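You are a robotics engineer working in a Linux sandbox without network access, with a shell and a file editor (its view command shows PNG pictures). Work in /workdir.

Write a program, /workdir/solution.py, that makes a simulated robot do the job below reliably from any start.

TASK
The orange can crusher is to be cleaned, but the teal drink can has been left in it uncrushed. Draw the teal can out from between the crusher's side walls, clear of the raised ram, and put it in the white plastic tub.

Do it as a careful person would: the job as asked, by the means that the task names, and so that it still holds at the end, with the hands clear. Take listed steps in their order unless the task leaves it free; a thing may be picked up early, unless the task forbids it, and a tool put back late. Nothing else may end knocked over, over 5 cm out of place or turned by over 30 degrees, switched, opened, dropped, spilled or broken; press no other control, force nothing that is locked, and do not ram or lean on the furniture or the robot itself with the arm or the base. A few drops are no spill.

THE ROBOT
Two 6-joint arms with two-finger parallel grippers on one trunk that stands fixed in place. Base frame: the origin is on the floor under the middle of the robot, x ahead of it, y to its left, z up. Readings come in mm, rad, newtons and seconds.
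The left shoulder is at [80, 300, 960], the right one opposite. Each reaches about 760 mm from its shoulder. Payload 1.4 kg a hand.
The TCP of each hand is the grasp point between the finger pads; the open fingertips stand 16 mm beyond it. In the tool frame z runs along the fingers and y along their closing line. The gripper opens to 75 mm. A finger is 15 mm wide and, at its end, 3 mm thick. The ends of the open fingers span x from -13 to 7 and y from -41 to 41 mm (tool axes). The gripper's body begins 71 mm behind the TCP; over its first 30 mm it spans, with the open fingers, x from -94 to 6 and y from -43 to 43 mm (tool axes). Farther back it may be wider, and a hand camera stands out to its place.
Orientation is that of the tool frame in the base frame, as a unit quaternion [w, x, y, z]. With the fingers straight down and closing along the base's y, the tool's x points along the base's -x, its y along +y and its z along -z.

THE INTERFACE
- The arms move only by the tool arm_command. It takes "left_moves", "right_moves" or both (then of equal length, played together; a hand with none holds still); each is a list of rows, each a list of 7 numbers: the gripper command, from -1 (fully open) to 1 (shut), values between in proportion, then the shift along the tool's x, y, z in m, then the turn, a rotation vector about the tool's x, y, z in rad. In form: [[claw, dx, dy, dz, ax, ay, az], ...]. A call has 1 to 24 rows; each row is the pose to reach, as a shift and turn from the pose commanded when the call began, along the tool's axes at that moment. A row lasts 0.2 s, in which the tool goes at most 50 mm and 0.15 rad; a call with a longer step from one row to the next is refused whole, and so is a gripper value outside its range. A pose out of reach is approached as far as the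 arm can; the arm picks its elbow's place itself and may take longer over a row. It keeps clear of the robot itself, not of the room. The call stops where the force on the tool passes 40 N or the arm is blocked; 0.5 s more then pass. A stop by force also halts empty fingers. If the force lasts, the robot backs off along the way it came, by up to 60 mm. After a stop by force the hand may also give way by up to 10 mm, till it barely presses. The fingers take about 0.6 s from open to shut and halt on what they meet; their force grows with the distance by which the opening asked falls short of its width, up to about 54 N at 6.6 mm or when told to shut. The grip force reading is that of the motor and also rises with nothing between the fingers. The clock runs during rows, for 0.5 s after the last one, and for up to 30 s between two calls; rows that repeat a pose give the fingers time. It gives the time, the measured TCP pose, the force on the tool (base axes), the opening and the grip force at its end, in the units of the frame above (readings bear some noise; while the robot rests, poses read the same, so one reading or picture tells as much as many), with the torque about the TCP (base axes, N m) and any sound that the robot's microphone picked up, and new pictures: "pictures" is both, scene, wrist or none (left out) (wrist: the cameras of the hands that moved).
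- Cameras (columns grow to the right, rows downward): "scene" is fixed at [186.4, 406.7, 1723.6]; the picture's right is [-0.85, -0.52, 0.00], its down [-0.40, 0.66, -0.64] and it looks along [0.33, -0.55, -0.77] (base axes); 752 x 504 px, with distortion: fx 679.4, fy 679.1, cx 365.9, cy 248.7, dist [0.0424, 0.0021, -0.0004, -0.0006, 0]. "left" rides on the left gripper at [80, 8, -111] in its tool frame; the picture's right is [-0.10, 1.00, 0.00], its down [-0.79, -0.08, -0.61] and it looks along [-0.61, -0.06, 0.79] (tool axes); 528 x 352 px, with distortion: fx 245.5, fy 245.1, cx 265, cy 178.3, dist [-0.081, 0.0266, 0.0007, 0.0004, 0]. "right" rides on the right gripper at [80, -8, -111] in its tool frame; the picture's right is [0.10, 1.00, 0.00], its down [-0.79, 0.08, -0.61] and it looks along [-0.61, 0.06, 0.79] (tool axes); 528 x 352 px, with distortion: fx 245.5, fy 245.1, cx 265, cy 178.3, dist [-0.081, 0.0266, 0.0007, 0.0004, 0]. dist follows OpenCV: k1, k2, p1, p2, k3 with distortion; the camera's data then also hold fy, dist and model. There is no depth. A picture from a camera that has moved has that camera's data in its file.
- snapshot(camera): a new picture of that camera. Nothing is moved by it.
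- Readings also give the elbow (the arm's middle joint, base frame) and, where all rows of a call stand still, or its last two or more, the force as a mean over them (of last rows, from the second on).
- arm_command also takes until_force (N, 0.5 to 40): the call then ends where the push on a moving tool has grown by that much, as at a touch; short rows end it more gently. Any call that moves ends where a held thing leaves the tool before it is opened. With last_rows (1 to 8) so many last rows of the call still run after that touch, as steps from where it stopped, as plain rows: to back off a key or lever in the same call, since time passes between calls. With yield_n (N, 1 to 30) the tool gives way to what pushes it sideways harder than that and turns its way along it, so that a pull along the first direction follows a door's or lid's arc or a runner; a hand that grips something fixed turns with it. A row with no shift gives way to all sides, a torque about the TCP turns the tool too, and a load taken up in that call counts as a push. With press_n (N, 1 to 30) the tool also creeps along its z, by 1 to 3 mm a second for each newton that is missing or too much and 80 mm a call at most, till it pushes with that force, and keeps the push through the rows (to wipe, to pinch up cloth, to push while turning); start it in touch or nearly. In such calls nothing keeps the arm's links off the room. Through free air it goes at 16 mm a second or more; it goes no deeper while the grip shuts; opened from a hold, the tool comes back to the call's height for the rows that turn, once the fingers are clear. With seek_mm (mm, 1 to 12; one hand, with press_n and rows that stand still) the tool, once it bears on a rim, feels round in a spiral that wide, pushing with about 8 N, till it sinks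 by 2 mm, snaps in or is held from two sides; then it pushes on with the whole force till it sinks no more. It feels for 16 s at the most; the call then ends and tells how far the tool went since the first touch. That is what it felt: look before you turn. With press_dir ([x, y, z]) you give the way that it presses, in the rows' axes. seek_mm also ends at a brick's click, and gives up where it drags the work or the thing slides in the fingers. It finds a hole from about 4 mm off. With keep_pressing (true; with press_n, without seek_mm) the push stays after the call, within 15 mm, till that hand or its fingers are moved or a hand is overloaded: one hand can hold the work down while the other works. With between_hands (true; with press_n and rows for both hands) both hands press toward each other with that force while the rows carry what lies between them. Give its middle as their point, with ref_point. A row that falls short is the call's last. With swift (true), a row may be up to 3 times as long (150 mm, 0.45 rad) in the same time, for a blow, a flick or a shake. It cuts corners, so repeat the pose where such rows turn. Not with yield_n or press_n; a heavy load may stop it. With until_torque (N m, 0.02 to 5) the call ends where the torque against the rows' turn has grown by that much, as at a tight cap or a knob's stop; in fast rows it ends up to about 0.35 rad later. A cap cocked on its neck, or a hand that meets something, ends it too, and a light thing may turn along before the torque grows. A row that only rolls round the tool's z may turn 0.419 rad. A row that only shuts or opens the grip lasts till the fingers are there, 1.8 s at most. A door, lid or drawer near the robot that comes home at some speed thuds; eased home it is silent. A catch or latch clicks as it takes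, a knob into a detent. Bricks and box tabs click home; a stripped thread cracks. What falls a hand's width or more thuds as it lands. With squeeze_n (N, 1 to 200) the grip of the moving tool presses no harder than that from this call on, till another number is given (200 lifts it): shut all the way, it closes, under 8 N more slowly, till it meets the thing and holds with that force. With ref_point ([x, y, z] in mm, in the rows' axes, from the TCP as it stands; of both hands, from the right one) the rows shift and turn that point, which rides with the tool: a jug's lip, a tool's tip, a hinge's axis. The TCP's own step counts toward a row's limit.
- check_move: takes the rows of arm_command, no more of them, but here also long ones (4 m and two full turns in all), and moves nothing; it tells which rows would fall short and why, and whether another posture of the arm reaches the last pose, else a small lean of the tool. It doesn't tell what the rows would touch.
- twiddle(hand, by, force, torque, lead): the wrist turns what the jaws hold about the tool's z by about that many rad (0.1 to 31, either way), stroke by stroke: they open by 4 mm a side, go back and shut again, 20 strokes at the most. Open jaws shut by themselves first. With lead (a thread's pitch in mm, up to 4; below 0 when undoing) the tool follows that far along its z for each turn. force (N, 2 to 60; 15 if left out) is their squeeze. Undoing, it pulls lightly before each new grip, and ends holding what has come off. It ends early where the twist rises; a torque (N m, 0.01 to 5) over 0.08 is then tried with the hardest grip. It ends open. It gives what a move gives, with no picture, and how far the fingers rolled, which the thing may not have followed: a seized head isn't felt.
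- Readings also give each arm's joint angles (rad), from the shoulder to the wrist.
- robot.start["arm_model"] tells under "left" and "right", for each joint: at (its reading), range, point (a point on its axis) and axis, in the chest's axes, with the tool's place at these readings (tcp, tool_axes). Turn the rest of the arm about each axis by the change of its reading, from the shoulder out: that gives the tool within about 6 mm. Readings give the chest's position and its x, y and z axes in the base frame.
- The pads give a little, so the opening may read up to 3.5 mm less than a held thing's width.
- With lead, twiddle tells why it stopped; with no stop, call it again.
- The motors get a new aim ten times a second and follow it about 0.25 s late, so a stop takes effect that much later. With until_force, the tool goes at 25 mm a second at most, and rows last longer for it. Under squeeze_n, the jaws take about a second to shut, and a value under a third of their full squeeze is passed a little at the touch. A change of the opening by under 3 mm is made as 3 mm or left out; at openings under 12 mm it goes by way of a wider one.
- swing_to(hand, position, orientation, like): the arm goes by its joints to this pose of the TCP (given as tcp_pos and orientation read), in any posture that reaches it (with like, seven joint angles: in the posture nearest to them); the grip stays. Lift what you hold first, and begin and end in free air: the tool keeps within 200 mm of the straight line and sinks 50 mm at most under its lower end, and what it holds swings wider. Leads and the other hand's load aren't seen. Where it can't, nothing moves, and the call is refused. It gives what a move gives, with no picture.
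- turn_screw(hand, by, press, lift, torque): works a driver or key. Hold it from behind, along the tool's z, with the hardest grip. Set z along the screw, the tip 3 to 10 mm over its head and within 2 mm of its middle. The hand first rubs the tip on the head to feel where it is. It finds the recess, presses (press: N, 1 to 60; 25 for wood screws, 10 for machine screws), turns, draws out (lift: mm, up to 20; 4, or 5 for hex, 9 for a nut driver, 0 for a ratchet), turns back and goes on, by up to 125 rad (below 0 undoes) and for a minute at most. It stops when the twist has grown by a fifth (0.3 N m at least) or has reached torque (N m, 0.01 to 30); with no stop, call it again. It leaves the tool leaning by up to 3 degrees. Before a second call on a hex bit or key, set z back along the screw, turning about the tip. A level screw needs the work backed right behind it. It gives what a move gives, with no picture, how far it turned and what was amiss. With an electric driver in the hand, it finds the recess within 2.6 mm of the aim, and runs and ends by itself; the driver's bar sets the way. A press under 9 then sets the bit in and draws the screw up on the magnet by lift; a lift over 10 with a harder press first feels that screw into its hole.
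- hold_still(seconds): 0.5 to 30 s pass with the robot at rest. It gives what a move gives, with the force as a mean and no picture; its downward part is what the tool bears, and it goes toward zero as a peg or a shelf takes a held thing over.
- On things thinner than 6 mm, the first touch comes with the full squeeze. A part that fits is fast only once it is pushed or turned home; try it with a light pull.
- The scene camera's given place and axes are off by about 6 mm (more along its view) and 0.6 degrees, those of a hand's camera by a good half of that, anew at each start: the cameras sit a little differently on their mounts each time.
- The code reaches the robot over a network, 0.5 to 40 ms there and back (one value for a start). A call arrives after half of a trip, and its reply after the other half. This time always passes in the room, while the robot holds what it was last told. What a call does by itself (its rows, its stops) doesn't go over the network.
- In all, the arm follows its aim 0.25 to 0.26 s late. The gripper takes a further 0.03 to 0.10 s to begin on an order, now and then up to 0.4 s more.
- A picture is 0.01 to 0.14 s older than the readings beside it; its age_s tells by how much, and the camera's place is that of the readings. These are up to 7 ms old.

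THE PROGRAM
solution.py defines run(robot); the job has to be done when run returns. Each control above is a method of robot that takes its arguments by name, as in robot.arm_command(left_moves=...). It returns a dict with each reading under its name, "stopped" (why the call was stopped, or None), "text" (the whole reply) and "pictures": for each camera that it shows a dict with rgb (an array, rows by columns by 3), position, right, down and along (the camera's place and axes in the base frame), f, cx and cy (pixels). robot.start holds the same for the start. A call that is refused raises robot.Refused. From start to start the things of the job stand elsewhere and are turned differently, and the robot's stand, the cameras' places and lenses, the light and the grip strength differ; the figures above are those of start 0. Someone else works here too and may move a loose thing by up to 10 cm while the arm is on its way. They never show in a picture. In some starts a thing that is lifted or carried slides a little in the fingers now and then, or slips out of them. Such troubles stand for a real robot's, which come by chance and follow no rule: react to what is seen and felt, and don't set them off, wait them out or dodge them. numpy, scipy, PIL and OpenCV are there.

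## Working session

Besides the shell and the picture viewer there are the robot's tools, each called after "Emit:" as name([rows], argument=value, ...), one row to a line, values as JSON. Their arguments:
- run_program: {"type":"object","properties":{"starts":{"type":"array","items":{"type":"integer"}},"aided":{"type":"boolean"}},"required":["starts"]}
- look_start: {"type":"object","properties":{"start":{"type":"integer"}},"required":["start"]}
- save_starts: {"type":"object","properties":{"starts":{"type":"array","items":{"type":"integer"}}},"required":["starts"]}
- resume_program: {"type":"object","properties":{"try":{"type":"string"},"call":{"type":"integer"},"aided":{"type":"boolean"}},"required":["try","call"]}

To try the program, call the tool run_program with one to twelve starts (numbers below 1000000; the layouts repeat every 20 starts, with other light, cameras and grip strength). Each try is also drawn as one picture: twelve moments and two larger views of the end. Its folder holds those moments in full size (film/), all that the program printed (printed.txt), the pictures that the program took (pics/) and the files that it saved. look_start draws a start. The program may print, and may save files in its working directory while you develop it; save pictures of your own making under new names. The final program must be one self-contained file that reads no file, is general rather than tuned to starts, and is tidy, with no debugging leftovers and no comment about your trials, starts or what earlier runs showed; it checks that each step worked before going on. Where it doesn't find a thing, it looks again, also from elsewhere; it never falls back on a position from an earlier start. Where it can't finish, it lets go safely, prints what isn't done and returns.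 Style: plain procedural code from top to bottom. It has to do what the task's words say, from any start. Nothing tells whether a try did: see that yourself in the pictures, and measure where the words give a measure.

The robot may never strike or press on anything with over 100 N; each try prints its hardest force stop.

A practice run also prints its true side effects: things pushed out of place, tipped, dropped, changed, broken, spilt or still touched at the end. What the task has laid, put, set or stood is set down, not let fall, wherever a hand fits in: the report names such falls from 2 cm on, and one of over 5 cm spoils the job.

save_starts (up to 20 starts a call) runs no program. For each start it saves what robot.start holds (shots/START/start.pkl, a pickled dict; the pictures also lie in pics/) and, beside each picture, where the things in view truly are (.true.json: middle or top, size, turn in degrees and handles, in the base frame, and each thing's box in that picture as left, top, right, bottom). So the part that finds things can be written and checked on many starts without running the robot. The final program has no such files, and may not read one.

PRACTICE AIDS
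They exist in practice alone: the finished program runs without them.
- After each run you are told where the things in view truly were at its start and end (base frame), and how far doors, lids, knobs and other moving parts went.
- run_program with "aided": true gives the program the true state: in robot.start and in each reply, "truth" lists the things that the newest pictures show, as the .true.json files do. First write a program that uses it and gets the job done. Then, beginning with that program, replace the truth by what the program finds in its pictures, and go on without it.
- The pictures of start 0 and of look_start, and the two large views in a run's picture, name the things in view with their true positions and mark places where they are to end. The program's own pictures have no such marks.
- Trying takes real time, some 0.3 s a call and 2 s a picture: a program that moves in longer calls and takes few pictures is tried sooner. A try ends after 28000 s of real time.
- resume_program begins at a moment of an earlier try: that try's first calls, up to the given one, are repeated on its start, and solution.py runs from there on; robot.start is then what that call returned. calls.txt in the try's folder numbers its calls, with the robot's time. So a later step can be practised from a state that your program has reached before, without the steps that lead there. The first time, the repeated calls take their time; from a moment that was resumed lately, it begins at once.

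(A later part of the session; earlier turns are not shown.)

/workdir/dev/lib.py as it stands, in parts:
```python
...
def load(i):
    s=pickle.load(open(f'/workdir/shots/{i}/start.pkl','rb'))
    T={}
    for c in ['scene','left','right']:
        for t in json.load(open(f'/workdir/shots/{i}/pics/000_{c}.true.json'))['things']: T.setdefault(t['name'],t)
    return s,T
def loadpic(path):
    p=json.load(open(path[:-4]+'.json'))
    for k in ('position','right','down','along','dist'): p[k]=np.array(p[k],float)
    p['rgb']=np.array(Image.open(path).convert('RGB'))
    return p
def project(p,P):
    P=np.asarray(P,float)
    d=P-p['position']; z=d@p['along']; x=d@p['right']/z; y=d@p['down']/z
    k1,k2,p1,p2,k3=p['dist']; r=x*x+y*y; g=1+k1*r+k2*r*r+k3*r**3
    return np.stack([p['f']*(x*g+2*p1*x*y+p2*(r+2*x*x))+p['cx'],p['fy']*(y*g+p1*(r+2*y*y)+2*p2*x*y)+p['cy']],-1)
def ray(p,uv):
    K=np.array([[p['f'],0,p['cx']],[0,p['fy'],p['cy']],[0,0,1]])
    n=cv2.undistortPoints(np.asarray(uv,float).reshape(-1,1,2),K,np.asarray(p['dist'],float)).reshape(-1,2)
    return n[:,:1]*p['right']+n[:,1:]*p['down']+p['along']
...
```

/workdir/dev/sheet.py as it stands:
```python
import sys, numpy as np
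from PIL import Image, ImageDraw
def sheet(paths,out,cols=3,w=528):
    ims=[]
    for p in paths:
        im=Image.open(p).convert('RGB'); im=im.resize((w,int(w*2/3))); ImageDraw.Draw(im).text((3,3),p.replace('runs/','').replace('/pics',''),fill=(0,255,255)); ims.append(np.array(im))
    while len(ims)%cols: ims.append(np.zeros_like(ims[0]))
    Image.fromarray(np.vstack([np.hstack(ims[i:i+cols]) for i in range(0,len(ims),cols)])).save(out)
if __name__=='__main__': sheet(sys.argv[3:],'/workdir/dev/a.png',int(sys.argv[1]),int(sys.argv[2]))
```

View /workdir/dev/a.png

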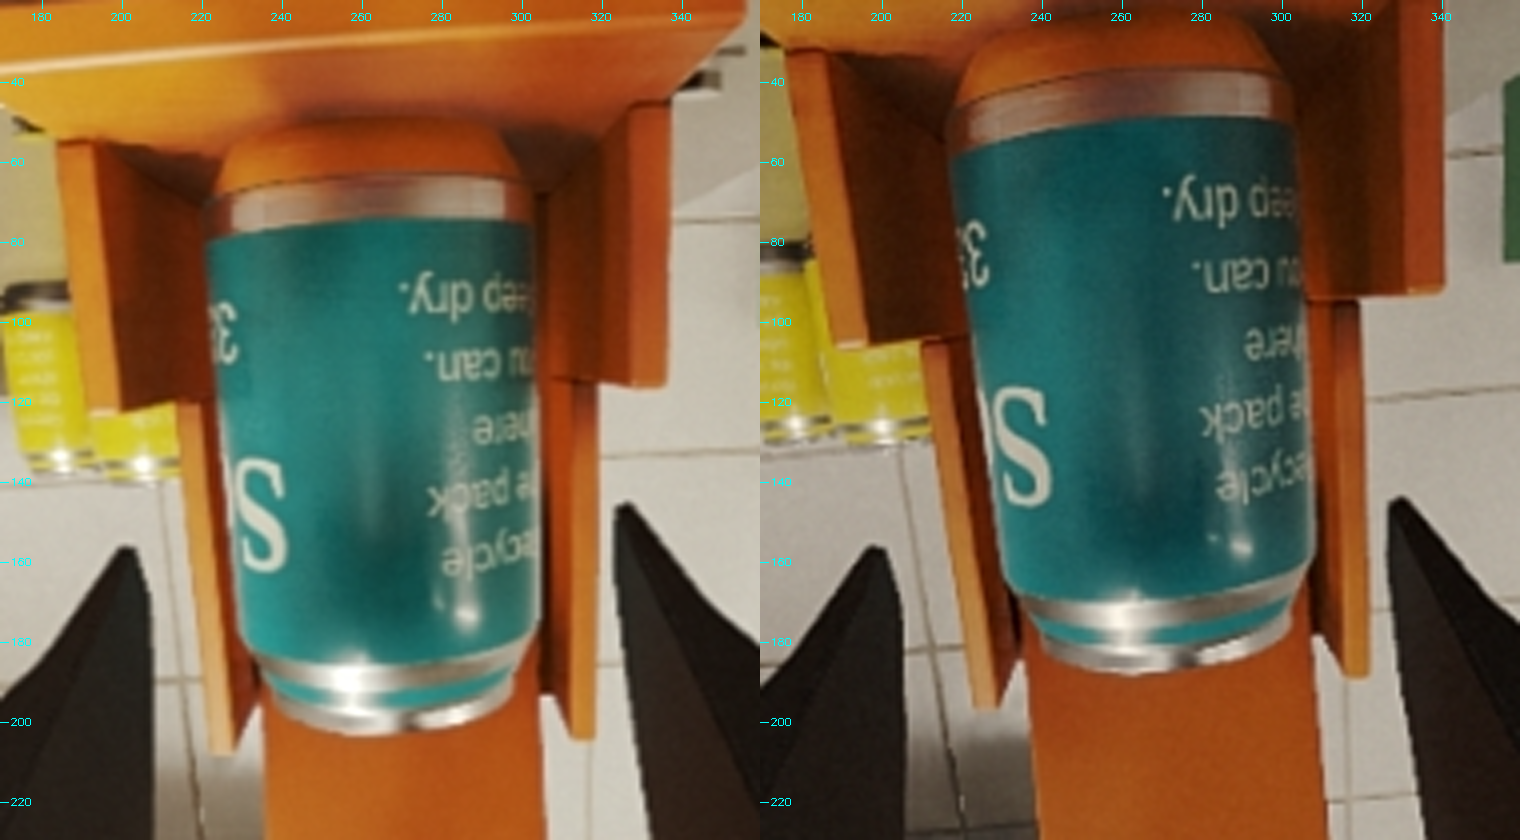

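```bash
cd /workdir; cat > dev/fit1.py <<'EOF'
import sys,glob; sys.path.insert(0,'/workdir/dev')
from lib import *
from scipy.optimize import least_squares
np.set_printoptions(precision=1,suppress=True,linewidth=160)
def teal(rgb,smin=70):
    hsv=cv2.cvtColor(cv2.GaussianBlur(rgb,(0,0),0.7),cv2.COLOR_RGB2HSV)
    return cv2.inRange(hsv,(76,smin,25),(98,255,255))
def outline(p):
    m=teal(p['rgb'])
    m=cv2.morphologyEx(m,cv2.MORPH_OPEN,np.ones((3,3),np.uint8))
    n,lab,st,_=cv2.connectedComponentsWithStats(m)
    k=1+np.argmax(st[1:,4]); m=(lab==k).astype(np.uint8)
    h=cv2.convexHull(cv2.findNonZero(m)); m[:]=0; cv2.fillConvexPoly(m,h,1)
    return cv2.findContours(m,cv2.RETR_EXTERNAL,cv2.CHAIN_APPROX_NONE)[0][0][:,0].astype(float)
def gap(o,r,c,a,R,H):
    w=o-c; wp=w-(w@a)*a; rp=r-np.outer(r@a,a); n2=(rp*rp).sum(1)
    t=-(rp@wp)/n2; d=np.linalg.norm(wp+t[:,None]*rp,axis=1)
    t=t-np.sqrt(np.maximum(R*R-d*d,0)/n2)
    h=w@a+t*(r@a)
    return np.maximum(d-R,np.abs(h)-H/2)
if __name__=='__main__':
  for st,c0 in ((0,[515,180,947]),(8,[565,230,947])):
    for f in sorted(glob.glob(f'runs/002_start{st}/pics/*left.png'))[1:7]:
        p=loadpic(f); uv=outline(p); r=ray(p,uv)
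        def res(x):
            a=np.array([x[3]/100,x[4]/100,1]); a/=np.linalg.norm(a)
            return gap(p['position'],r,x[:3],a,33-0.3,x[5])
        s=least_squares(res,[*c0,0,0,80],loss='soft_l1',f_scale=0.7)
        print(f[-20:],s.x[:3]-c0,np.degrees(s.x[3:5]/100),s.x[5].round(1),np.abs(s.fun).mean().round(2))
EOF
python3 dev/fit1.py
```

```text
t0/pics/005_left.png [39.5 -3.3 12.7] [ 3.6 -3.3] 90.1 1.35
t0/pics/006_left.png [22.4 -2.1 14.3] [-5.1 -1.4] 84.2 0.42
t0/pics/007_left.png [19.  -1.3 13. ] [-3.8 -1.8] 84.3 0.29
t0/pics/008_left.png [19.5 -1.7 13.2] [-3.2 -2.1] 84.5 0.26
t0/pics/009_left.png [19.1 -3.5 12.9] [-2.9 -1.9] 84.9 0.25
t0/pics/010_left.png [18.8 -3.3 13.5] [-3.7 -2. ] 84.6 0.23
t8/pics/005_left.png [21.5 -9.3 -5. ] [ 1.8 -0.2] 85.7 1.02
t8/pics/006_left.png [16.5 -6.3 -0.9] [-4.7  1.1] 84.0 0.43
t8/pics/007_left.png [13.3 -3.2 -1.3] [-2.   0.7] 84.1 0.29
t8/pics/008_left.png [12.8 -3.7 -1. ] [-2.7  0.8] 84.1 0.27
t8/pics/009_left.png [11.9 -5.2 -1.5] [-1.7  0.5] 83.9 0.31
t8/pics/010_left.png [12.4 -5.3 -2.3] [-2.   0.7] 84.0 0.28
```

```bash
cd /workdir; cat > dev/fit2.py <<'EOF'
from fit1 import *
from scipy import ndimage as ndi
def sharpen(p,uv):
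    f=p['rgb'].astype(np.float32); f=(f[...,1]+f[...,2])/2-f[...,0]
    t=np.roll(uv,-4,0)-np.roll(uv,4,0); n=np.c_[-t[:,1],t[:,0]]; n/=np.linalg.norm(n,axis=1)[:,None]
    n*=np.sign(((uv-uv.mean(0))*n).sum(1))[:,None]
    s=np.arange(-3,5.01,.25); q=uv[:,None]+n[:,None]*s[None,:,None]
    v=ndi.map_coordinates(f,[q[...,1],q[...,0]],order=1,mode='nearest')
    g=-ndi.gaussian_filter1d(v,3,axis=1,order=1,mode='nearest')
    w=np.maximum(g-0.6*g.max(1,keepdims=True),0)+1e-9
    off=(w*s).sum(1)/w.sum(1)
    return uv+n*off[:,None],g.max(1)*4,off
if __name__=='__main__':
  for st,c0 in ((0,[515,180,947]),(8,[565,230,947])):
    for f in sorted(glob.glob(f'runs/002_start{st}/pics/*left.png'))[1:7]:
        p=loadpic(f); uv,g,off=sharpen(p,outline(p)); r=ray(p,uv)
        def res(x):
            a=np.array([x[3]/100,x[4]/100,1]); a/=np.linalg.norm(a)
            return gap(p['position'],r,x[:3],a,33,x[5])
        s=least_squares(res,[*c0,0,0,80],loss='cauchy',f_scale=0.5)
        print(f[-20:],s.x[:3]-c0,np.degrees(s.x[3:5]/100),s.x[5].round(1),np.median(np.abs(s.fun)).round(2),np.median(off).round(2),np.percentile(g,[10,50]))
EOF
python3 dev/fit2.py
```

```text
t0/pics/005_left.png [ 7.7 -0.5 11.7] [-1.9 -2.3] 79.9 0.32 1.27 [ 7.2 30.1]
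t0/pics/006_left.png [ 7.9 -0.3 11.5] [-2.3 -2.2] 80.1 0.23 1.14 [13.3 27. ]
t0/pics/007_left.png [ 7.6  0.2 11. ] [-2.3 -2.1] 80.0 0.14 1.22 [13.8 26.1]
t0/pics/008_left.png [ 8.8 -0.4 11.2] [-1.8 -2.5] 80.6 0.13 1.28 [13.1 24.5]
t0/pics/009_left.png [ 7.6 -2.2 11.1] [-2.3 -2.3] 80.3 0.14 1.39 [13.3 26.1]
t0/pics/010_left.png [ 6.3 -2.1 11.3] [-2.7 -2. ] 79.6 0.16 1.57 [16.2 26.9]
t8/pics/005_left.png [-0.6 -6.9 -5. ] [-0.4  0.2] 78.8 0.31 1.31 [11.5 28.1]
t8/pics/006_left.png [ 1.4 -4.4 -3.8] [-0.   0.5] 79.2 0.22 1.1 [13.3 23.2]
t8/pics/007_left.png [ 3.8 -1.8 -2.4] [-0.7  0.5] 80.3 0.11 1.15 [14.2 22.8]
t8/pics/008_left.png [ 3.5 -2.3 -2.3] [-0.7  0.5] 80.3 0.13 1.02 [14.  21.8]
t8/pics/009_left.png [ 3.  -3.9 -2.5] [-0.4  0.4] 80.3 0.11 1.09 [13.9 22.7]
t8/pics/010_left.png [ 3.2 -4.1 -3.6] [-0.4  0.4] 80.3 0.13 1.2 [14.7 23.8]
```

```bash
cd /workdir; python3 -c "
import sys; sys.path.insert(0,'dev')
from lib import *
ims=[]
for i in (0,1,3,4,5,7,8,9,11,13,14,16,18,19,15):
    s,T=load(i); p=s['pictures']['scene']; t=T['food tub']; a=np.radians(t['yaw'])
    u,v=np.meshgrid(np.arange(-120,120,.8),np.arange(-120,120,.8))
    P=np.stack([t['centre'][0]+u*np.cos(a)-v*np.sin(a),t['centre'][1]+u*np.sin(a)+v*np.cos(a),945+0*u],-1)
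    q=project(p,P).astype(np.float32)
    im=cv2.remap(p['rgb'],q[...,0],q[...,1],cv2.INTER_CUBIC)
    cv2.rectangle(im,(150-97,150-89),(150+97,150+89),(255,0,0),1); cv2.putText(im,str(i),(5,20),0,.6,(0,255,255),1)
    ims.append(im)
Image.fromarray(np.vstack([np.hstack(ims[k:k+5]) for k in (0,5,10)])).save('dev/a.png')
"
```

```text
(no output)
```

View /workdir/dev/a.png

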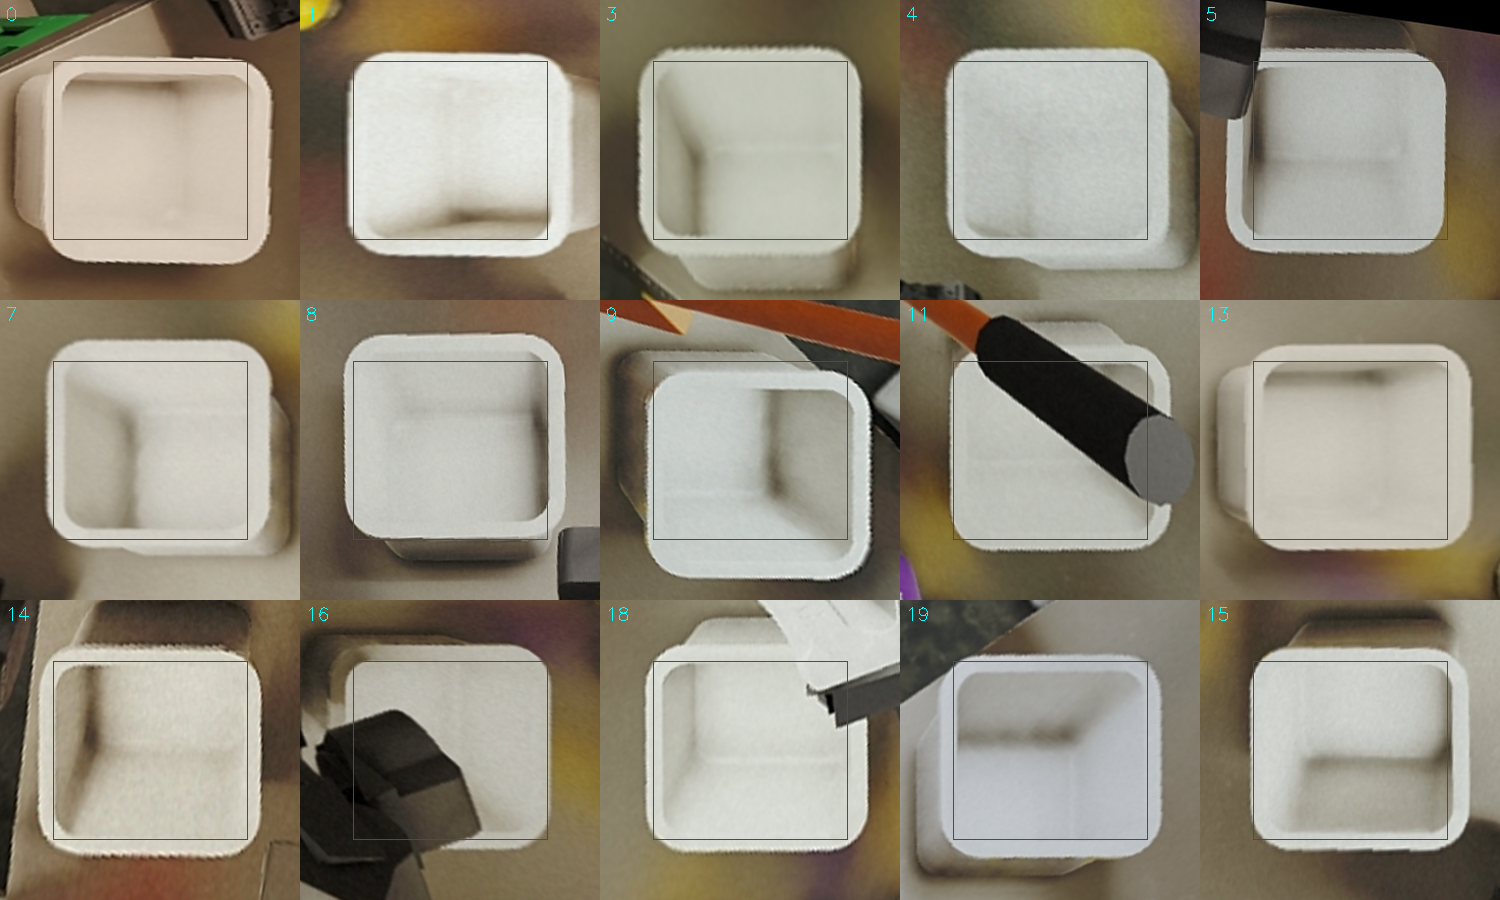

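```bash
cd /workdir; cat > solution.py <<'EOF'
import numpy as np, cv2
from scipy import ndimage as ndi
from scipy.optimize import least_squares
from scipy.spatial.transform import Rotation as Ro
np.set_printoptions(precision=1, suppress=True, linewidth=160)
S = {}
UP = np.array([0, 0, 1.])
def ray(p,uv):
    K=np.array([[p['f'],0,p['cx']],[0,p['fy'],p['cy']],[0,0,1]])
    n=cv2.undistortPoints(np.asarray(uv,float).reshape(-1,1,2),K,np.asarray(p['dist'],float)).reshape(-1,2)
    return n[:,:1]*p['right']+n[:,1:]*p['down']+p['along']
def outline(p):
    hsv=cv2.cvtColor(cv2.GaussianBlur(p['rgb'],(0,0),0.7),cv2.COLOR_RGB2HSV)
    m=cv2.inRange(hsv,(76,70,25),(98,255,255))
    m=cv2.morphologyEx(m,cv2.MORPH_OPEN,np.ones((3,3),np.uint8))
    n,lab,st,_=cv2.connectedComponentsWithStats(m)
    k=1+np.argmax(st[1:,4]); m=(lab==k).astype(np.uint8)
    h=cv2.convexHull(cv2.findNonZero(m)); m[:]=0; cv2.fillConvexPoly(m,h,1)
    return cv2.findContours(m,cv2.RETR_EXTERNAL,cv2.CHAIN_APPROX_NONE)[0][0][:,0].astype(float)
def gap(o,r,c,a,R,H):
    w=o-c; wp=w-(w@a)*a; rp=r-np.outer(r@a,a); n2=(rp*rp).sum(1)
    t=-(rp@wp)/n2; d=np.linalg.norm(wp+t[:,None]*rp,axis=1)
    t=t-np.sqrt(np.maximum(R*R-d*d,0)/n2)
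    h=w@a+t*(r@a)
    return np.maximum(d-R,np.abs(h)-H/2)
def sharpen(p,uv):
    f=p['rgb'].astype(np.float32); f=(f[...,1]+f[...,2])/2-f[...,0]
    t=np.roll(uv,-4,0)-np.roll(uv,4,0); n=np.c_[-t[:,1],t[:,0]]; n/=np.linalg.norm(n,axis=1)[:,None]
    n*=np.sign(((uv-uv.mean(0))*n).sum(1))[:,None]
    s=np.arange(-3,5.01,.25); q=uv[:,None]+n[:,None]*s[None,:,None]
    v=ndi.map_coordinates(f,[q[...,1],q[...,0]],order=1,mode='nearest')
    g=-ndi.gaussian_filter1d(v,3,axis=1,order=1,mode='nearest')
    w=np.maximum(g-0.6*g.max(1,keepdims=True),0)+1e-9
    return (uv+n*((w*s).sum(1)/w.sum(1))[:,None])[uv[:,1]>2]
def fit(p, c0):
    r=ray(p,sharpen(p,outline(p)))
    def ax(x):
        a=np.array([x[3]/100,x[4]/100,1]); return a/np.linalg.norm(a)
    s=least_squares(lambda x: gap(p['position'],r,x[:3],ax(x),33,80),[*c0,0,0],loss='soft_l1',f_scale=1)
    s=least_squares(lambda x: gap(p['position'],r,x[:3],ax(x),33,80),s.x,loss='cauchy',f_scale=0.5)
    return s.x[:3], ax(s.x)
def tool(yaw, pitch):
    return Ro.from_euler('ZY', [yaw, np.pi - pitch]).as_matrix()
def pose(hand):
    r = S['r']
    return np.array(r[hand + '_tcp_pos']), Ro.from_quat(np.roll(r[hand + '_orientation'], -1)).as_matrix()
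def move(robot, hand, p, R, claw, step=35, tag='', **kw):
    p0, R0 = pose(hand)
    d = R0.T @ (np.array(p) - p0); a = Ro.from_matrix(R0.T @ R).as_rotvec()
    n = int(max(1, np.ceil(np.linalg.norm(d) / step), np.ceil(np.linalg.norm(a) / 0.11)))
    rows = [[claw, *(d * k / n / 1000), *(a * k / n)] for k in range(1, n + 1)]
    S['r'] = r = robot.arm_command(**{hand + '_moves': [[float(v) for v in x] for x in rows]}, **kw)
    p1, R1 = pose(hand)
    can = [(t['centre'], t['tilt']) for t in r.get('truth', []) if ('drink can' in t['name'] and t['centre'][0] < 780) or 'tub' in t['name']] if kw.get('pictures') else ''
    print(tag, r['time'], 'at', p1, 'err', p1 - p, 'F', r[hand + '_wrist_force'], r[hand + '_grip_width'], r[hand + '_gripper_force'], r['stopped'] or '', can)
    for t in r.get('truth', []):
        if 'tub' in t['name']: S['tub'] = np.array(t['centre'])
    return r
def inhand(r):
    p, R = pose('left')
    c, a = fit(r['pictures']['left'], p - 25 * UP)
    print('     in hand', R.T @ (c - p), 100 * R.T @ a, 'centre', c, 100 * a)
def run(robot):
    S['r'] = robot.start
    T = {t['name']: t for t in robot.start['truth'][::-1]}
    c = np.array(T['empty drink can']['centre'])
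    P = np.radians(75)
    move(robot, 'right', [270, -480, 930], tool(-0.7, 0.2), -1, tag='park')
    move(robot, 'left', [330, 300, 960], tool(0, np.radians(40)), -1, tag='back')
    R = tool(0, P)
    r = move(robot, 'left', c + [-150, 0, 26], R, -1, tag='view', pictures='both')
    for d in (110, 75, 45, 20, 0):
        c, a = fit(r['pictures']['left'], c)
        print('     fit', c, 100 * a)
        Q = Ro.from_rotvec(np.cross(UP, a)).as_matrix()
        r = move(robot, 'left', c + Q @ [-d, 0, 26], Q @ R, -1, tag='d%d' % d, pictures='wrist')
    inhand(r)
    S['r'] = r = robot.arm_command(left_moves=[[1, 0, 0, 0, 0, 0, 0]] * 2, squeeze_n=15, pictures='both')
    print('shut', r['left_grip_width'], r['left_gripper_force'], r['time'])
    inhand(r)
    g, R = pose('left')
    r = move(robot, 'left', g + [0, 0, 10], R, 1, tag='lift')
    r = move(robot, 'left', g + [-50, 0, 10], R, 1, step=15, tag='draw', pictures='both'); inhand(r)
    r = move(robot, 'left', g + [-45, 0, 80], R, 1, step=20, tag='up', pictures='both'); inhand(r)
    def over(t, z):
        v = t[:2] - [60, 300]; n = np.linalg.norm(v); q = np.array([60, 300]) + v / n * min(n - 8, 735)
        return np.r_[q, z], Ro.from_euler('z', np.arctan2(v[1], v[0])).as_matrix() @ R
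    p, R2 = over((S['tub'] + g) / 2, g[2] + 80)
    r = move(robot, 'left', p, R2, 1, step=25, tag='mid', pictures='both'); inhand(r)
    p, R2 = over(S['tub'], g[2] + 80)
    r = move(robot, 'left', p, R2, 1, step=25, tag='hover', pictures='both'); inhand(r)
    p, R2 = over(S['tub'], g[2] + 20)
    r = move(robot, 'left', p, R2, 1, step=20, tag='low', pictures='both'); inhand(r)
    for k in range(6):
        p[2] = g[2] + 10 - 5 * k
        r = move(robot, 'left', p, R2, 1, step=5, tag='down', pictures='wrist'); inhand(r)
    S['r'] = r = robot.arm_command(left_moves=[[-1, 0, 0, 0, 0, 0, 0]] * 2, pictures='wrist'); inhand(r)
    p, R2 = pose('left')
    back = -R2[:, 2] * [1, 1, 0]
    r = move(robot, 'left', p + 60 * back + [0, 0, 25], R2, -1, step=15, tag='out')
    r = move(robot, 'left', p + 200 * back + [0, 0, 80], R2, -1, tag='away', pictures='both')
EOF
```

```text
(no output)
```

Emit:
run_program(starts=[0,8], aided=true)

```text
start 0: the program crashed; ended at 27 s after 22 calls; force stops 0; side effects: none; picture: runs/003_start0/film.png
truly, at the start (base frame, mm): empty drink can middle [515.0, 180.0, 947.0], turned 0.0 degrees; food tub middle [545.0, -135.0, 912.0], turned -64.0 degrees; empty tonic bottle middle [550.0, -451.0, 970.0], turned 118.0 degrees; bottle crusher stop button middle [536.0, 500.0, 820.0], slid to -0.0 (shut 0.0, open 4.0); bottle crusher crush button middle [536.0, 580.0, 820.0], slid to -0.0 (shut 0.0, open 4.0); can crusher lever middle [524.0, 180.0, 1168.0], turned to -0.0 degrees (shut 0.0, open 95.0); empty ale bottle middle [828.0, -346.0, 992.0], turned -28.0 degrees
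truly, at the end (base frame, mm): empty drink can middle [536.0, -123.0, 941.0], turned -41.0 degrees; food tub middle [545.0, -135.0, 912.0], turned -64.0 degrees; empty tonic bottle middle [550.0, -451.0, 970.0], turned 118.0 degrees; empty drink can middle [830.0, -120.0, 937.0], turned -166.0 degrees; empty drink can middle [839.0, -202.0, 937.0], turned 8.0 degrees; empty drink can middle [840.0, 45.0, 937.0], turned 23.0 degrees; empty ale bottle middle [828.0, -346.0, 992.0], turned -28.0 degrees; can crusher lever middle [524.0, 180.0, 1168.0], turned to -0.0 degrees (shut 0.0, open 95.0); empty drink can middle [918.0, -30.0, 937.0], turned 63.0 degrees; empty drink can middle [925.0, -202.0, 937.0], turned 30.0 degrees; empty drink can middle [920.0, 55.0, 937.0], turned -20.0 degrees; empty cider bottle middle [832.0, -431.0, 992.0], turned 83.0 degrees; empty ale bottle middle [914.0, -348.0, 992.0], turned 98.0 degrees
truly, parts that move: bottle crusher stop button slides from 0 (shut) to 4 (open) mm: -0 at the start, -0 to -0 on the way, -0 at the end; bottle crusher crush button slides from 0 (shut) to 4 (open) mm: -0 at the start, -0 to -0 on the way, -0 at the end; can crusher lever turns from 0 (shut) to 95 (open) degrees: -0 at the start, -0 to -0 on the way, -0 at the end
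, -1.4, 1.6] 63.4 11.7  [([533.0, -121.0, 948.0], 1), ([545.0, -135.0, 912.0], 0)]
     in hand [103.8 -23.4 -78. ] [-68.   -1.8 -73.3] centre [450.1 -76.5 903.4] [-44.2  32.4  83.6]
down 23.4 at [ 538.8 -130.   980.4] err [-0.2 -0.3 -0.8] F [-0.6, -1.1, 0.7] 63.4 11.2  [([533.0, -122.0, 943.0], 1), ([545.0, -135.0, 912.0], 0)]
     in hand [106.8 -26.6 -83.7] [-77.3   5.8 -63.2] centre [443.9 -75.1 896.1] [-30.3  29.7  90.5]
down 24.1 at [ 539.2 -130.8  978.8] err [ 0.2 -1.1  2.6] F [-3.1, 3.4, 2.1] 63.4 12.0  [([535.0, -122.0, 942.0], 0), ([545.0, -135.0, 912.0], 0)]
     in hand [104.8 -25.7 -81.2] [-71.2   4.4 -70.1] centre [446.9 -78.  895.5] [-37.6  34.3  86.1]
down 25.1 at [ 541.2 -130.2  978.6] err [ 2.2 -0.5  7.4] F [0.0, -1.1, 2.9] 63.4 11.9  [([536.0, -123.0, 942.0], 0), ([545.0, -135.0, 912.0], 0)]
     in hand [ 84.6 -12.9 -64.4] [-69.1  19.2 -69.7] centre [473.7 -82.8 910.3] [-28.7  46.3  83.9]
down 26.2 at [ 540.7 -131.6  978.3] err [ 1.7 -1.9 12.1] F [0.5, -0.1, 3.9] 63.4 11.2  [([536.0, -123.0, 941.0], 0), ([545.0, -135.0, 912.0], 0)]
     in hand [ 89.  -13.2 -65.2] [-74.6  18.  -64.2] centre [472.8 -84.  904.3] [-25.9  41.9  87. ]
Traceback (most recent call last):
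  File "solution.py", line 97, in run
    S['r'] = r = robot.arm_command(left_moves=[[-1, 0, 0, 0, 0, 0, 0]] * 2, pictures='wrist'); inhand(r)
                                                                                               ~~~~~~^^^
  File "solution.py", line 61, in inhand
    c, a = fit(r['pictures']['left'], p - 25 * UP)
           ~~~^^^^^^^^^^^^^^^^^^^^^^^^^^^^^^^^^^^^
  File "solution.py", line 36, in fit
    r=ray(p,sharpen(p,outline(p)))
                      ~~~~~~~^^^
  File "solution.py", line 17, in outline
    k=1+np.argmax(st[1:,4]); m=(lab==k).astype(np.uint8)
        ~~~~~~~~~^^^^^^^^^^
ValueError: attempt to get argmax of an empty sequence

start 8: the program crashed; ended at 24 s after 18 calls; force stops 0; side effects: spent can is still touched; picture: runs/003_start8/film.png
truly, at the start (base frame, mm): empty drink can middle [565.0, 230.0, 947.0], turned 0.0 degrees; food tub middle [633.0, -114.0, 912.0], turned 180.0 degrees; empty tonic bottle middle [600.0, -401.0, 970.0], turned 118.0 degrees; bottle crusher stop button middle [586.0, 550.0, 820.0], slid to -0.0 (shut 0.0, open 4.0); can crusher lever middle [574.0, 230.0, 1168.0], turned to -0.0 degrees (shut 0.0, open 95.0); bottle crusher crush button middle [586.0, 630.0, 820.0], slid to -0.0 (shut 0.0, open 4.0)
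truly, at the end (base frame, mm): empty drink can middle [623.0, -113.0, 946.0], turned -36.0 degrees; food tub middle [633.0, -114.0, 912.0], turned 180.0 degrees; empty drink can middle [880.0, -70.0, 937.0], turned -166.0 degrees; empty drink can middle [889.0, -152.0, 937.0], turned 8.0 degrees; empty tonic bottle middle [600.0, -401.0, 970.0], turned 118.0 degrees; empty ale bottle middle [878.0, -296.0, 992.0], turned -28.0 degrees; empty drink can middle [890.0, 95.0, 937.0], turned 23.0 degrees; empty drink can middle [975.0, -152.0, 937.0], turned 30.0 degrees; empty drink can middle [968.0, 20.0, 937.0], turned 63.0 degrees; empty cider bottle middle [882.0, -381.0, 992.0], turned 83.0 degrees; empty ale bottle middle [964.0, -298.0, 992.0], turned 98.0 degrees; can crusher lever middle [574.0, 230.0, 1168.0], turned to -0.0 degrees (shut 0.0, open 95.0); empty drink can middle [970.0, 105.0, 937.0], turned -20.0 degrees; empty tonic bottle middle [879.0, -471.0, 970.0], turned 169.0 degrees
truly, parts that move: bottle crusher stop button slides from 0 (shut) to 4 (open) mm: -0 at the start, -0 to -0 on the way, -0 at the end; can crusher lever turns from 0 (shut) to 95 (open) degrees: -0 at the start, -0 to -0 on the way, -0 at the end; bottle crusher crush button slides from 0 (shut) to 4 (open) mm: -0 at the start, -0 to -0 on the way, -0 at the end
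13.7] [-98.2   1.5 -18.7] centre [ 598.5   60.6 1035.4] [ 6.  -1.5 99.8]
hover 19.9 at [ 626.2 -110.9 1054.1] err [-0.3 -1.6  3.9] F [5.4, -5.2, 2.6] 64.4 11.5  [([623.0, -114.0, 1029.0], 1), ([633.0, -114.0, 912.0], 0)]
     in hand [23.1 -2.5 13.3] [-97.    1.7 -24.3] centre [ 630.4 -116.8 1028.4] [  1.6  -0.4 100. ]
low 21.2 at [ 627.2 -111.6  994.1] err [ 0.7 -2.3  3.9] F [0.6, -0.2, 2.1] 64.4 11.8  [([624.0, -114.0, 969.0], 1), ([633.0, -114.0, 912.0], 0)]
     in hand [11.5 -3.6 16. ] [-99.6   0.   -9.3] centre [ 635.3 -121.7  978.9] [ 12.6 -10.4  98.7]
down 22.4 at [ 625.3 -109.3  978.2] err [-1.2  0.  -2. ] F [0.0, -0.5, 1.3] 64.4 12.0  [([622.0, -113.0, 953.0], 1), ([633.0, -114.0, 912.0], 0)]
     in hand [ 79.9   2.8 -58.8] [-63.7   9.8 -76.4] centre [564.4 -60.7 916.8] [-40.5  40.7  81.8]
down 23.2 at [ 626.5 -108.9  976.2] err [-0.   0.4  1. ] F [-1.7, 0.4, 1.3] 64.4 11.6  [([622.0, -113.0, 951.0], 1), ([633.0, -114.0, 912.0], 0)]
     in hand [ 89.4   3.3 -59.8] [-76.4   6.4 -64.2] centre [563.  -57.7 905.9] [-30.4  29.   90.8]
down 24.1 at [ 626.1 -109.6  970.6] err [-0.4 -0.3  0.4] F [-2.5, 1.8, 1.2] 64.4 11.3  [([623.0, -113.0, 946.0], 1), ([633.0, -114.0, 912.0], 0)]
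Traceback (most recent call last):
  File "solution.py", line 96, in run
    r = move(robot, 'left', p, R2, 1, step=5, tag='down', pictures='wrist'); inhand(r)
                                                                             ~~~~~~^^^
  File "solution.py", line 61, in inhand
    c, a = fit(r['pictures']['left'], p - 25 * UP)
           ~~~^^^^^^^^^^^^^^^^^^^^^^^^^^^^^^^^^^^^
  File "solution.py", line 36, in fit
    r=ray(p,sharpen(p,outline(p)))
                      ~~~~~~~^^^
  File "solution.py", line 17, in outline
    k=1+np.argmax(st[1:,4]); m=(lab==k).astype(np.uint8)
        ~~~~~~~~~^^^^^^^^^^
ValueError: attempt to get argmax of an empty sequence
```

```bash
cd /workdir; head -32 runs/003_start0/printed.txt | cut -c1-190; ls runs/003_start0/pics/*.png | xargs -n1 basename | tr '\n' ' '; python3 dev/sheet.py 4 400 $(ls runs/003_start0/pics/*left.png | sed -n '7,8p;12,14p;18,19p') $(ls runs/003_start0/pics/*scene.png | sed -n '3p;6,8p') $(ls runs/003_start8/pics/*scene.png | sed -n '3,4p;6,8p')
```

```text
park 2.0 at [ 266.1 -479.3  930.3] err [-3.9  0.7  0.3] F [3.4, -2.3, -0.9] 75.1 0.0  
back 4.0 at [328.5 299.9 959.4] err [-1.5 -0.1 -0.6] F [3.4, -1.9, 2.5] 75.1 0.0  
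view 5.7 at [365.9 176.7 975.5] err [ 0.9 -3.3  2.5] F [0.9, 0.3, 2.1] 75.1 0.1  [([515.0, 180.0, 947.0], 0), ([545.0, -135.0, 912.0], 0)]
     fit [523.4 178.4 959.6] [-4.2 -3.7 99.8]
d110 6.7 at [408.5 180.4 976.2] err [-3.9  2.9 -4.7] F [-4.8, 2.6, -0.2] 75.1 0.0  [([515.0, 180.0, 947.0], 0), ([545.0, -135.0, 912.0], 0)]
     fit [522.7 180.9 958.8] [-3.7 -4.3 99.8]
d75 7.7 at [449.  181.  983.1] err [2.2 1.1 1. ] F [-6.1, 1.8, 0.3] 75.1 0.0  [([515.0, 180.0, 947.0], 0), ([545.0, -135.0, 912.0], 0)]
     fit [521.9 180.5 958.4] [-4.4 -3.9 99.8]
d45 8.4 at [474.9 179.5 981.2] err [-0.9 -0.1 -1.2] F [-6.6, 1.5, -0.3] 75.1 0.1  [([515.0, 180.0, 947.0], 0), ([545.0, -135.0, 912.0], 0)]
     fit [521.4 180.1 958. ] [-3.1 -4.4 99.9]
d20 9.2 at [503.6 177.7 989.6] err [ 3.  -1.3  6.2] F [-6.4, 2.0, 0.7] 75.1 0.0  [([515.0, 180.0, 947.0], 0), ([545.0, -135.0, 912.0], 0)]
     fit [521.  180.6 957.1] [-1.9 -3.8 99.9]
d0 9.9 at [520.  178.9 982.9] err [-0.5 -0.8 -0.2] F [-4.6, 2.0, -0.1] 75.1 0.1  [([515.0, 180.0, 947.0], 0), ([545.0, -135.0, 912.0], 0)]
     in hand [24.9 -0.   7.2] [-96.5  -0.6 -26.4] centre [521.  179.9 957. ] [-2.6 -4.4 99.9]
shut 63.4 11.9 11.7
     in hand [22.6 -0.6  7.3] [-95.7   1.  -28.9] centre [522.1 179.  957.5] [-4.5 -3.4 99.8]
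lift 12.4 at [520.2 179.4 982.3] err [-0.4  0.8 -8.9] F [0.6, -1.3, -1.3] 63.4 11.4  
draw 13.8 at [472.9 177.8 998.3] err [ 2.3 -0.8  7.1] F [4.4, -1.3, -1.3] 63.4 11.1  [([469.0, 180.0, 965.0], 1), ([545.0, -135.0, 912.0], 0)]
     in hand [22.8 -0.6  7.1] [-96.2   0.8 -27.3] centre [474.6 178.2 974.5] [-4.6 -3.7 99.8]
up 15.2 at [ 474.4  179.1 1054.4] err [-1.2  0.5 -6.8] F [-1.1, 0.7, -4.3] 63.4 11.5  [([468.0, 179.0, 1021.0], 1), ([545.0, -135.0, 912.0], 0)]
     in hand [23.  -1.   9.3] [-96.5  -0.9 -26.4] centre [ 477.4  179.4 1029.8] [-0.5 -6.1 99.8]
mid 17.1 at [ 522.8   32.  1070.2] err [-3.1  6.1  9. ] F [-5.7, 4.2, -3.1] 63.4 11.6  [([517.0, 38.0, 1035.0], 1), ([545.0, -135.0, 912.0], 0)]
     in hand [22.9 -1.9 12. ] [-96.5   0.  -26.2] centre [ 527.8   27.9 1045.1] [-4.6 -1.4 99.9]
hover 19.1 at [ 541.8 -130.5 1063.8] err [ 2.8 -0.8  2.6] F [-7.6, 6.8, -3.3] 63.4 11.3  [([538.0, -123.0, 1026.0], 0), ([545.0, -135.0, 912.0], 0)]
     in hand [21.9 -2.1 11.4] [-95.6   1.6 -29.3] centre [ 545.5 -135.2 1039.8] [-6.2  1.9 99.8]
low 20.4 at [ 538.  -131.6 1005.3] err [-1.  -1.9  4.1] F [-1.5, 1.3, 0.8] 63.4 12.1  [([534.0, -122.0, 968.0], 1), ([545.0, -135.0, 912.0], 0)]
     in hand [13.4 -2.6 13.6] [-99.8  -2.5  -4.9] centre [ 544.  -139.5  988.8] [ 10.2 -18.6  97.7]
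down 21.6 at [ 539.1 -130.3  992.7] err [ 0.1 -0.6  1.5] F [0.0, 0.5, 1.9] 63.4 11.5  [([534.0, -122.0, 955.0], 1), ([545.0, -135.0, 912.0], 0)]
     in hand [-75.2   3.8  80.3] [-62.7  18.5 -75.7] centre [ 611.6 -194.1 1045.7] [-32.8  49.8  80.3]
down 22.6 at [ 538.3 -129.5  985.9] err [-0.7  0.2 -0.3] F [0.6, -1.4, 1.6] 63.4 11.7  [([533.0, -121.0, 948.0], 1), ([545.0, -135.0, 912.0], 0)]
     in hand [103.8 -23.4 -78. ] [-68.   -1.8 -73.3] centre [450.1 -76.5 903.4] [-44.2  32.4  83.6]
down 23.4 at [ 538.8 -130.   980.4] err [-0.2 -0.3 -0.8] F [-0.6, -1.1, 0.7] 63.4 11.2  [([533.0, -122.0, 943.0], 1), ([545.0, -135.0, 912.0], 0)]
000_left.png 000_right.png 000_scene.png 003_left.png 003_scene.png 004_left.png 005_left.png 006_left.png 007_left.png 008_left.png 009_left.png 009_scene.png 011_left.png 011_scene.png 012_left.png 012_scene.png 013_left.png 013_scene.png 014_left.png 014_scene.png 015_left.png 015_scene.png 016_left.png 017_left.png 018_left.png 019_left.png 020_left.png 021_left.png 023_left.png 
```

View /workdir/dev/a.png

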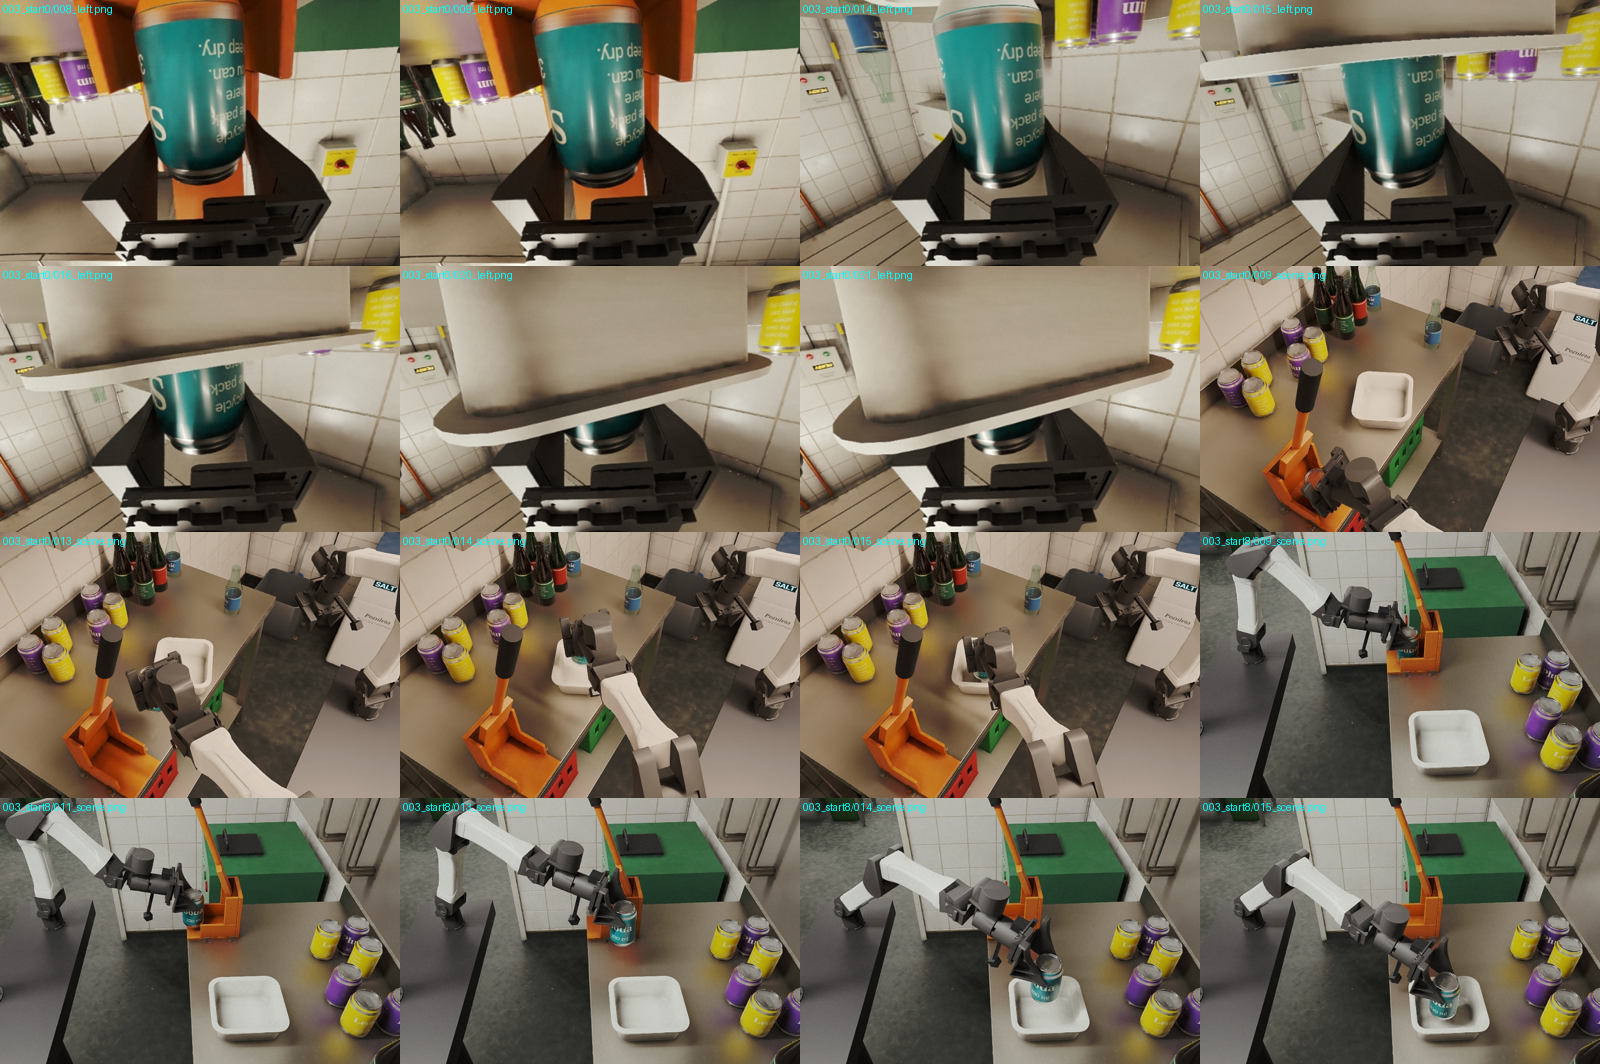

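```bash
cd /workdir; python3 - <<'EOF'
s=open('solution.py').read()
s=s.replace("S = {}\n","S = {}\nLOG = open('log.txt', 'w')\nimport builtins\ndef print(*a): builtins.print(*a, file=LOG, flush=True)\n")
s=s.replace("""    p, R = pose('left')
    c, a = fit(""","""    p, R = pose('left')
    if r['left_grip_width'] < 55: raise SystemExit
    c, a = fit(""")
s=s.replace("move(robot, 'right', [270, -480, 930], tool(-0.7, 0.2), -1, tag='park')","move(robot, 'right', [270, -480, 930], tool(-0.7, 0.2), -1, tag='park')")
i=s.index("    r = move(robot, 'left', p, R2, 1, step=20, tag='low'")
s=s[:i]+'''    r = move(robot, 'left', p, R2, 1, step=20, tag='low', pictures='scene')
    for k in range(4):
        p[2] = g[2] + 6 - 6 * k
        r = move(robot, 'left', p, R2, 1, step=6, tag='down')
        if pose('left')[0][2] - p[2] > 4: break
    S['r'] = r = robot.arm_command(left_moves=[[-1, 0, 0, 0, 0, 0, 0]] * 2)
    p, R2 = pose('left')
    back = -R2[:, 2] * [1, 1, 0]
    r = move(robot, 'left', p + [0, 0, 60], R2, -1, step=15, tag='out')
    r = move(robot, 'left', p + 200 * back + [0, 0, 80], R2, -1, tag='away', pictures='both')
'''
s=s.replace("tag='draw', pictures='both'","tag='draw', pictures='wrist'").replace("squeeze_n=15, pictures='both'","squeeze_n=15, pictures='wrist'").replace("g + [0, 0, 10]","g + [0, 0, 16]")
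s=s.replace("    if r['left_grip_width'] < 55: raise SystemExit\n","    if r['left_grip_width'] < 55: raise Lost\n").replace("def run(robot):","class Lost(Exception): pass\ndef run(robot):\n    try: go(robot)\n    except Lost:\n        p, R = pose('left')\n        move(robot, 'left', p - 120 * R[:, 2], R, -1, tag='lost', pictures='both')\ndef go(robot):")
open('solution.py','w').write(s)
EOF
```

```text
(no output)
```

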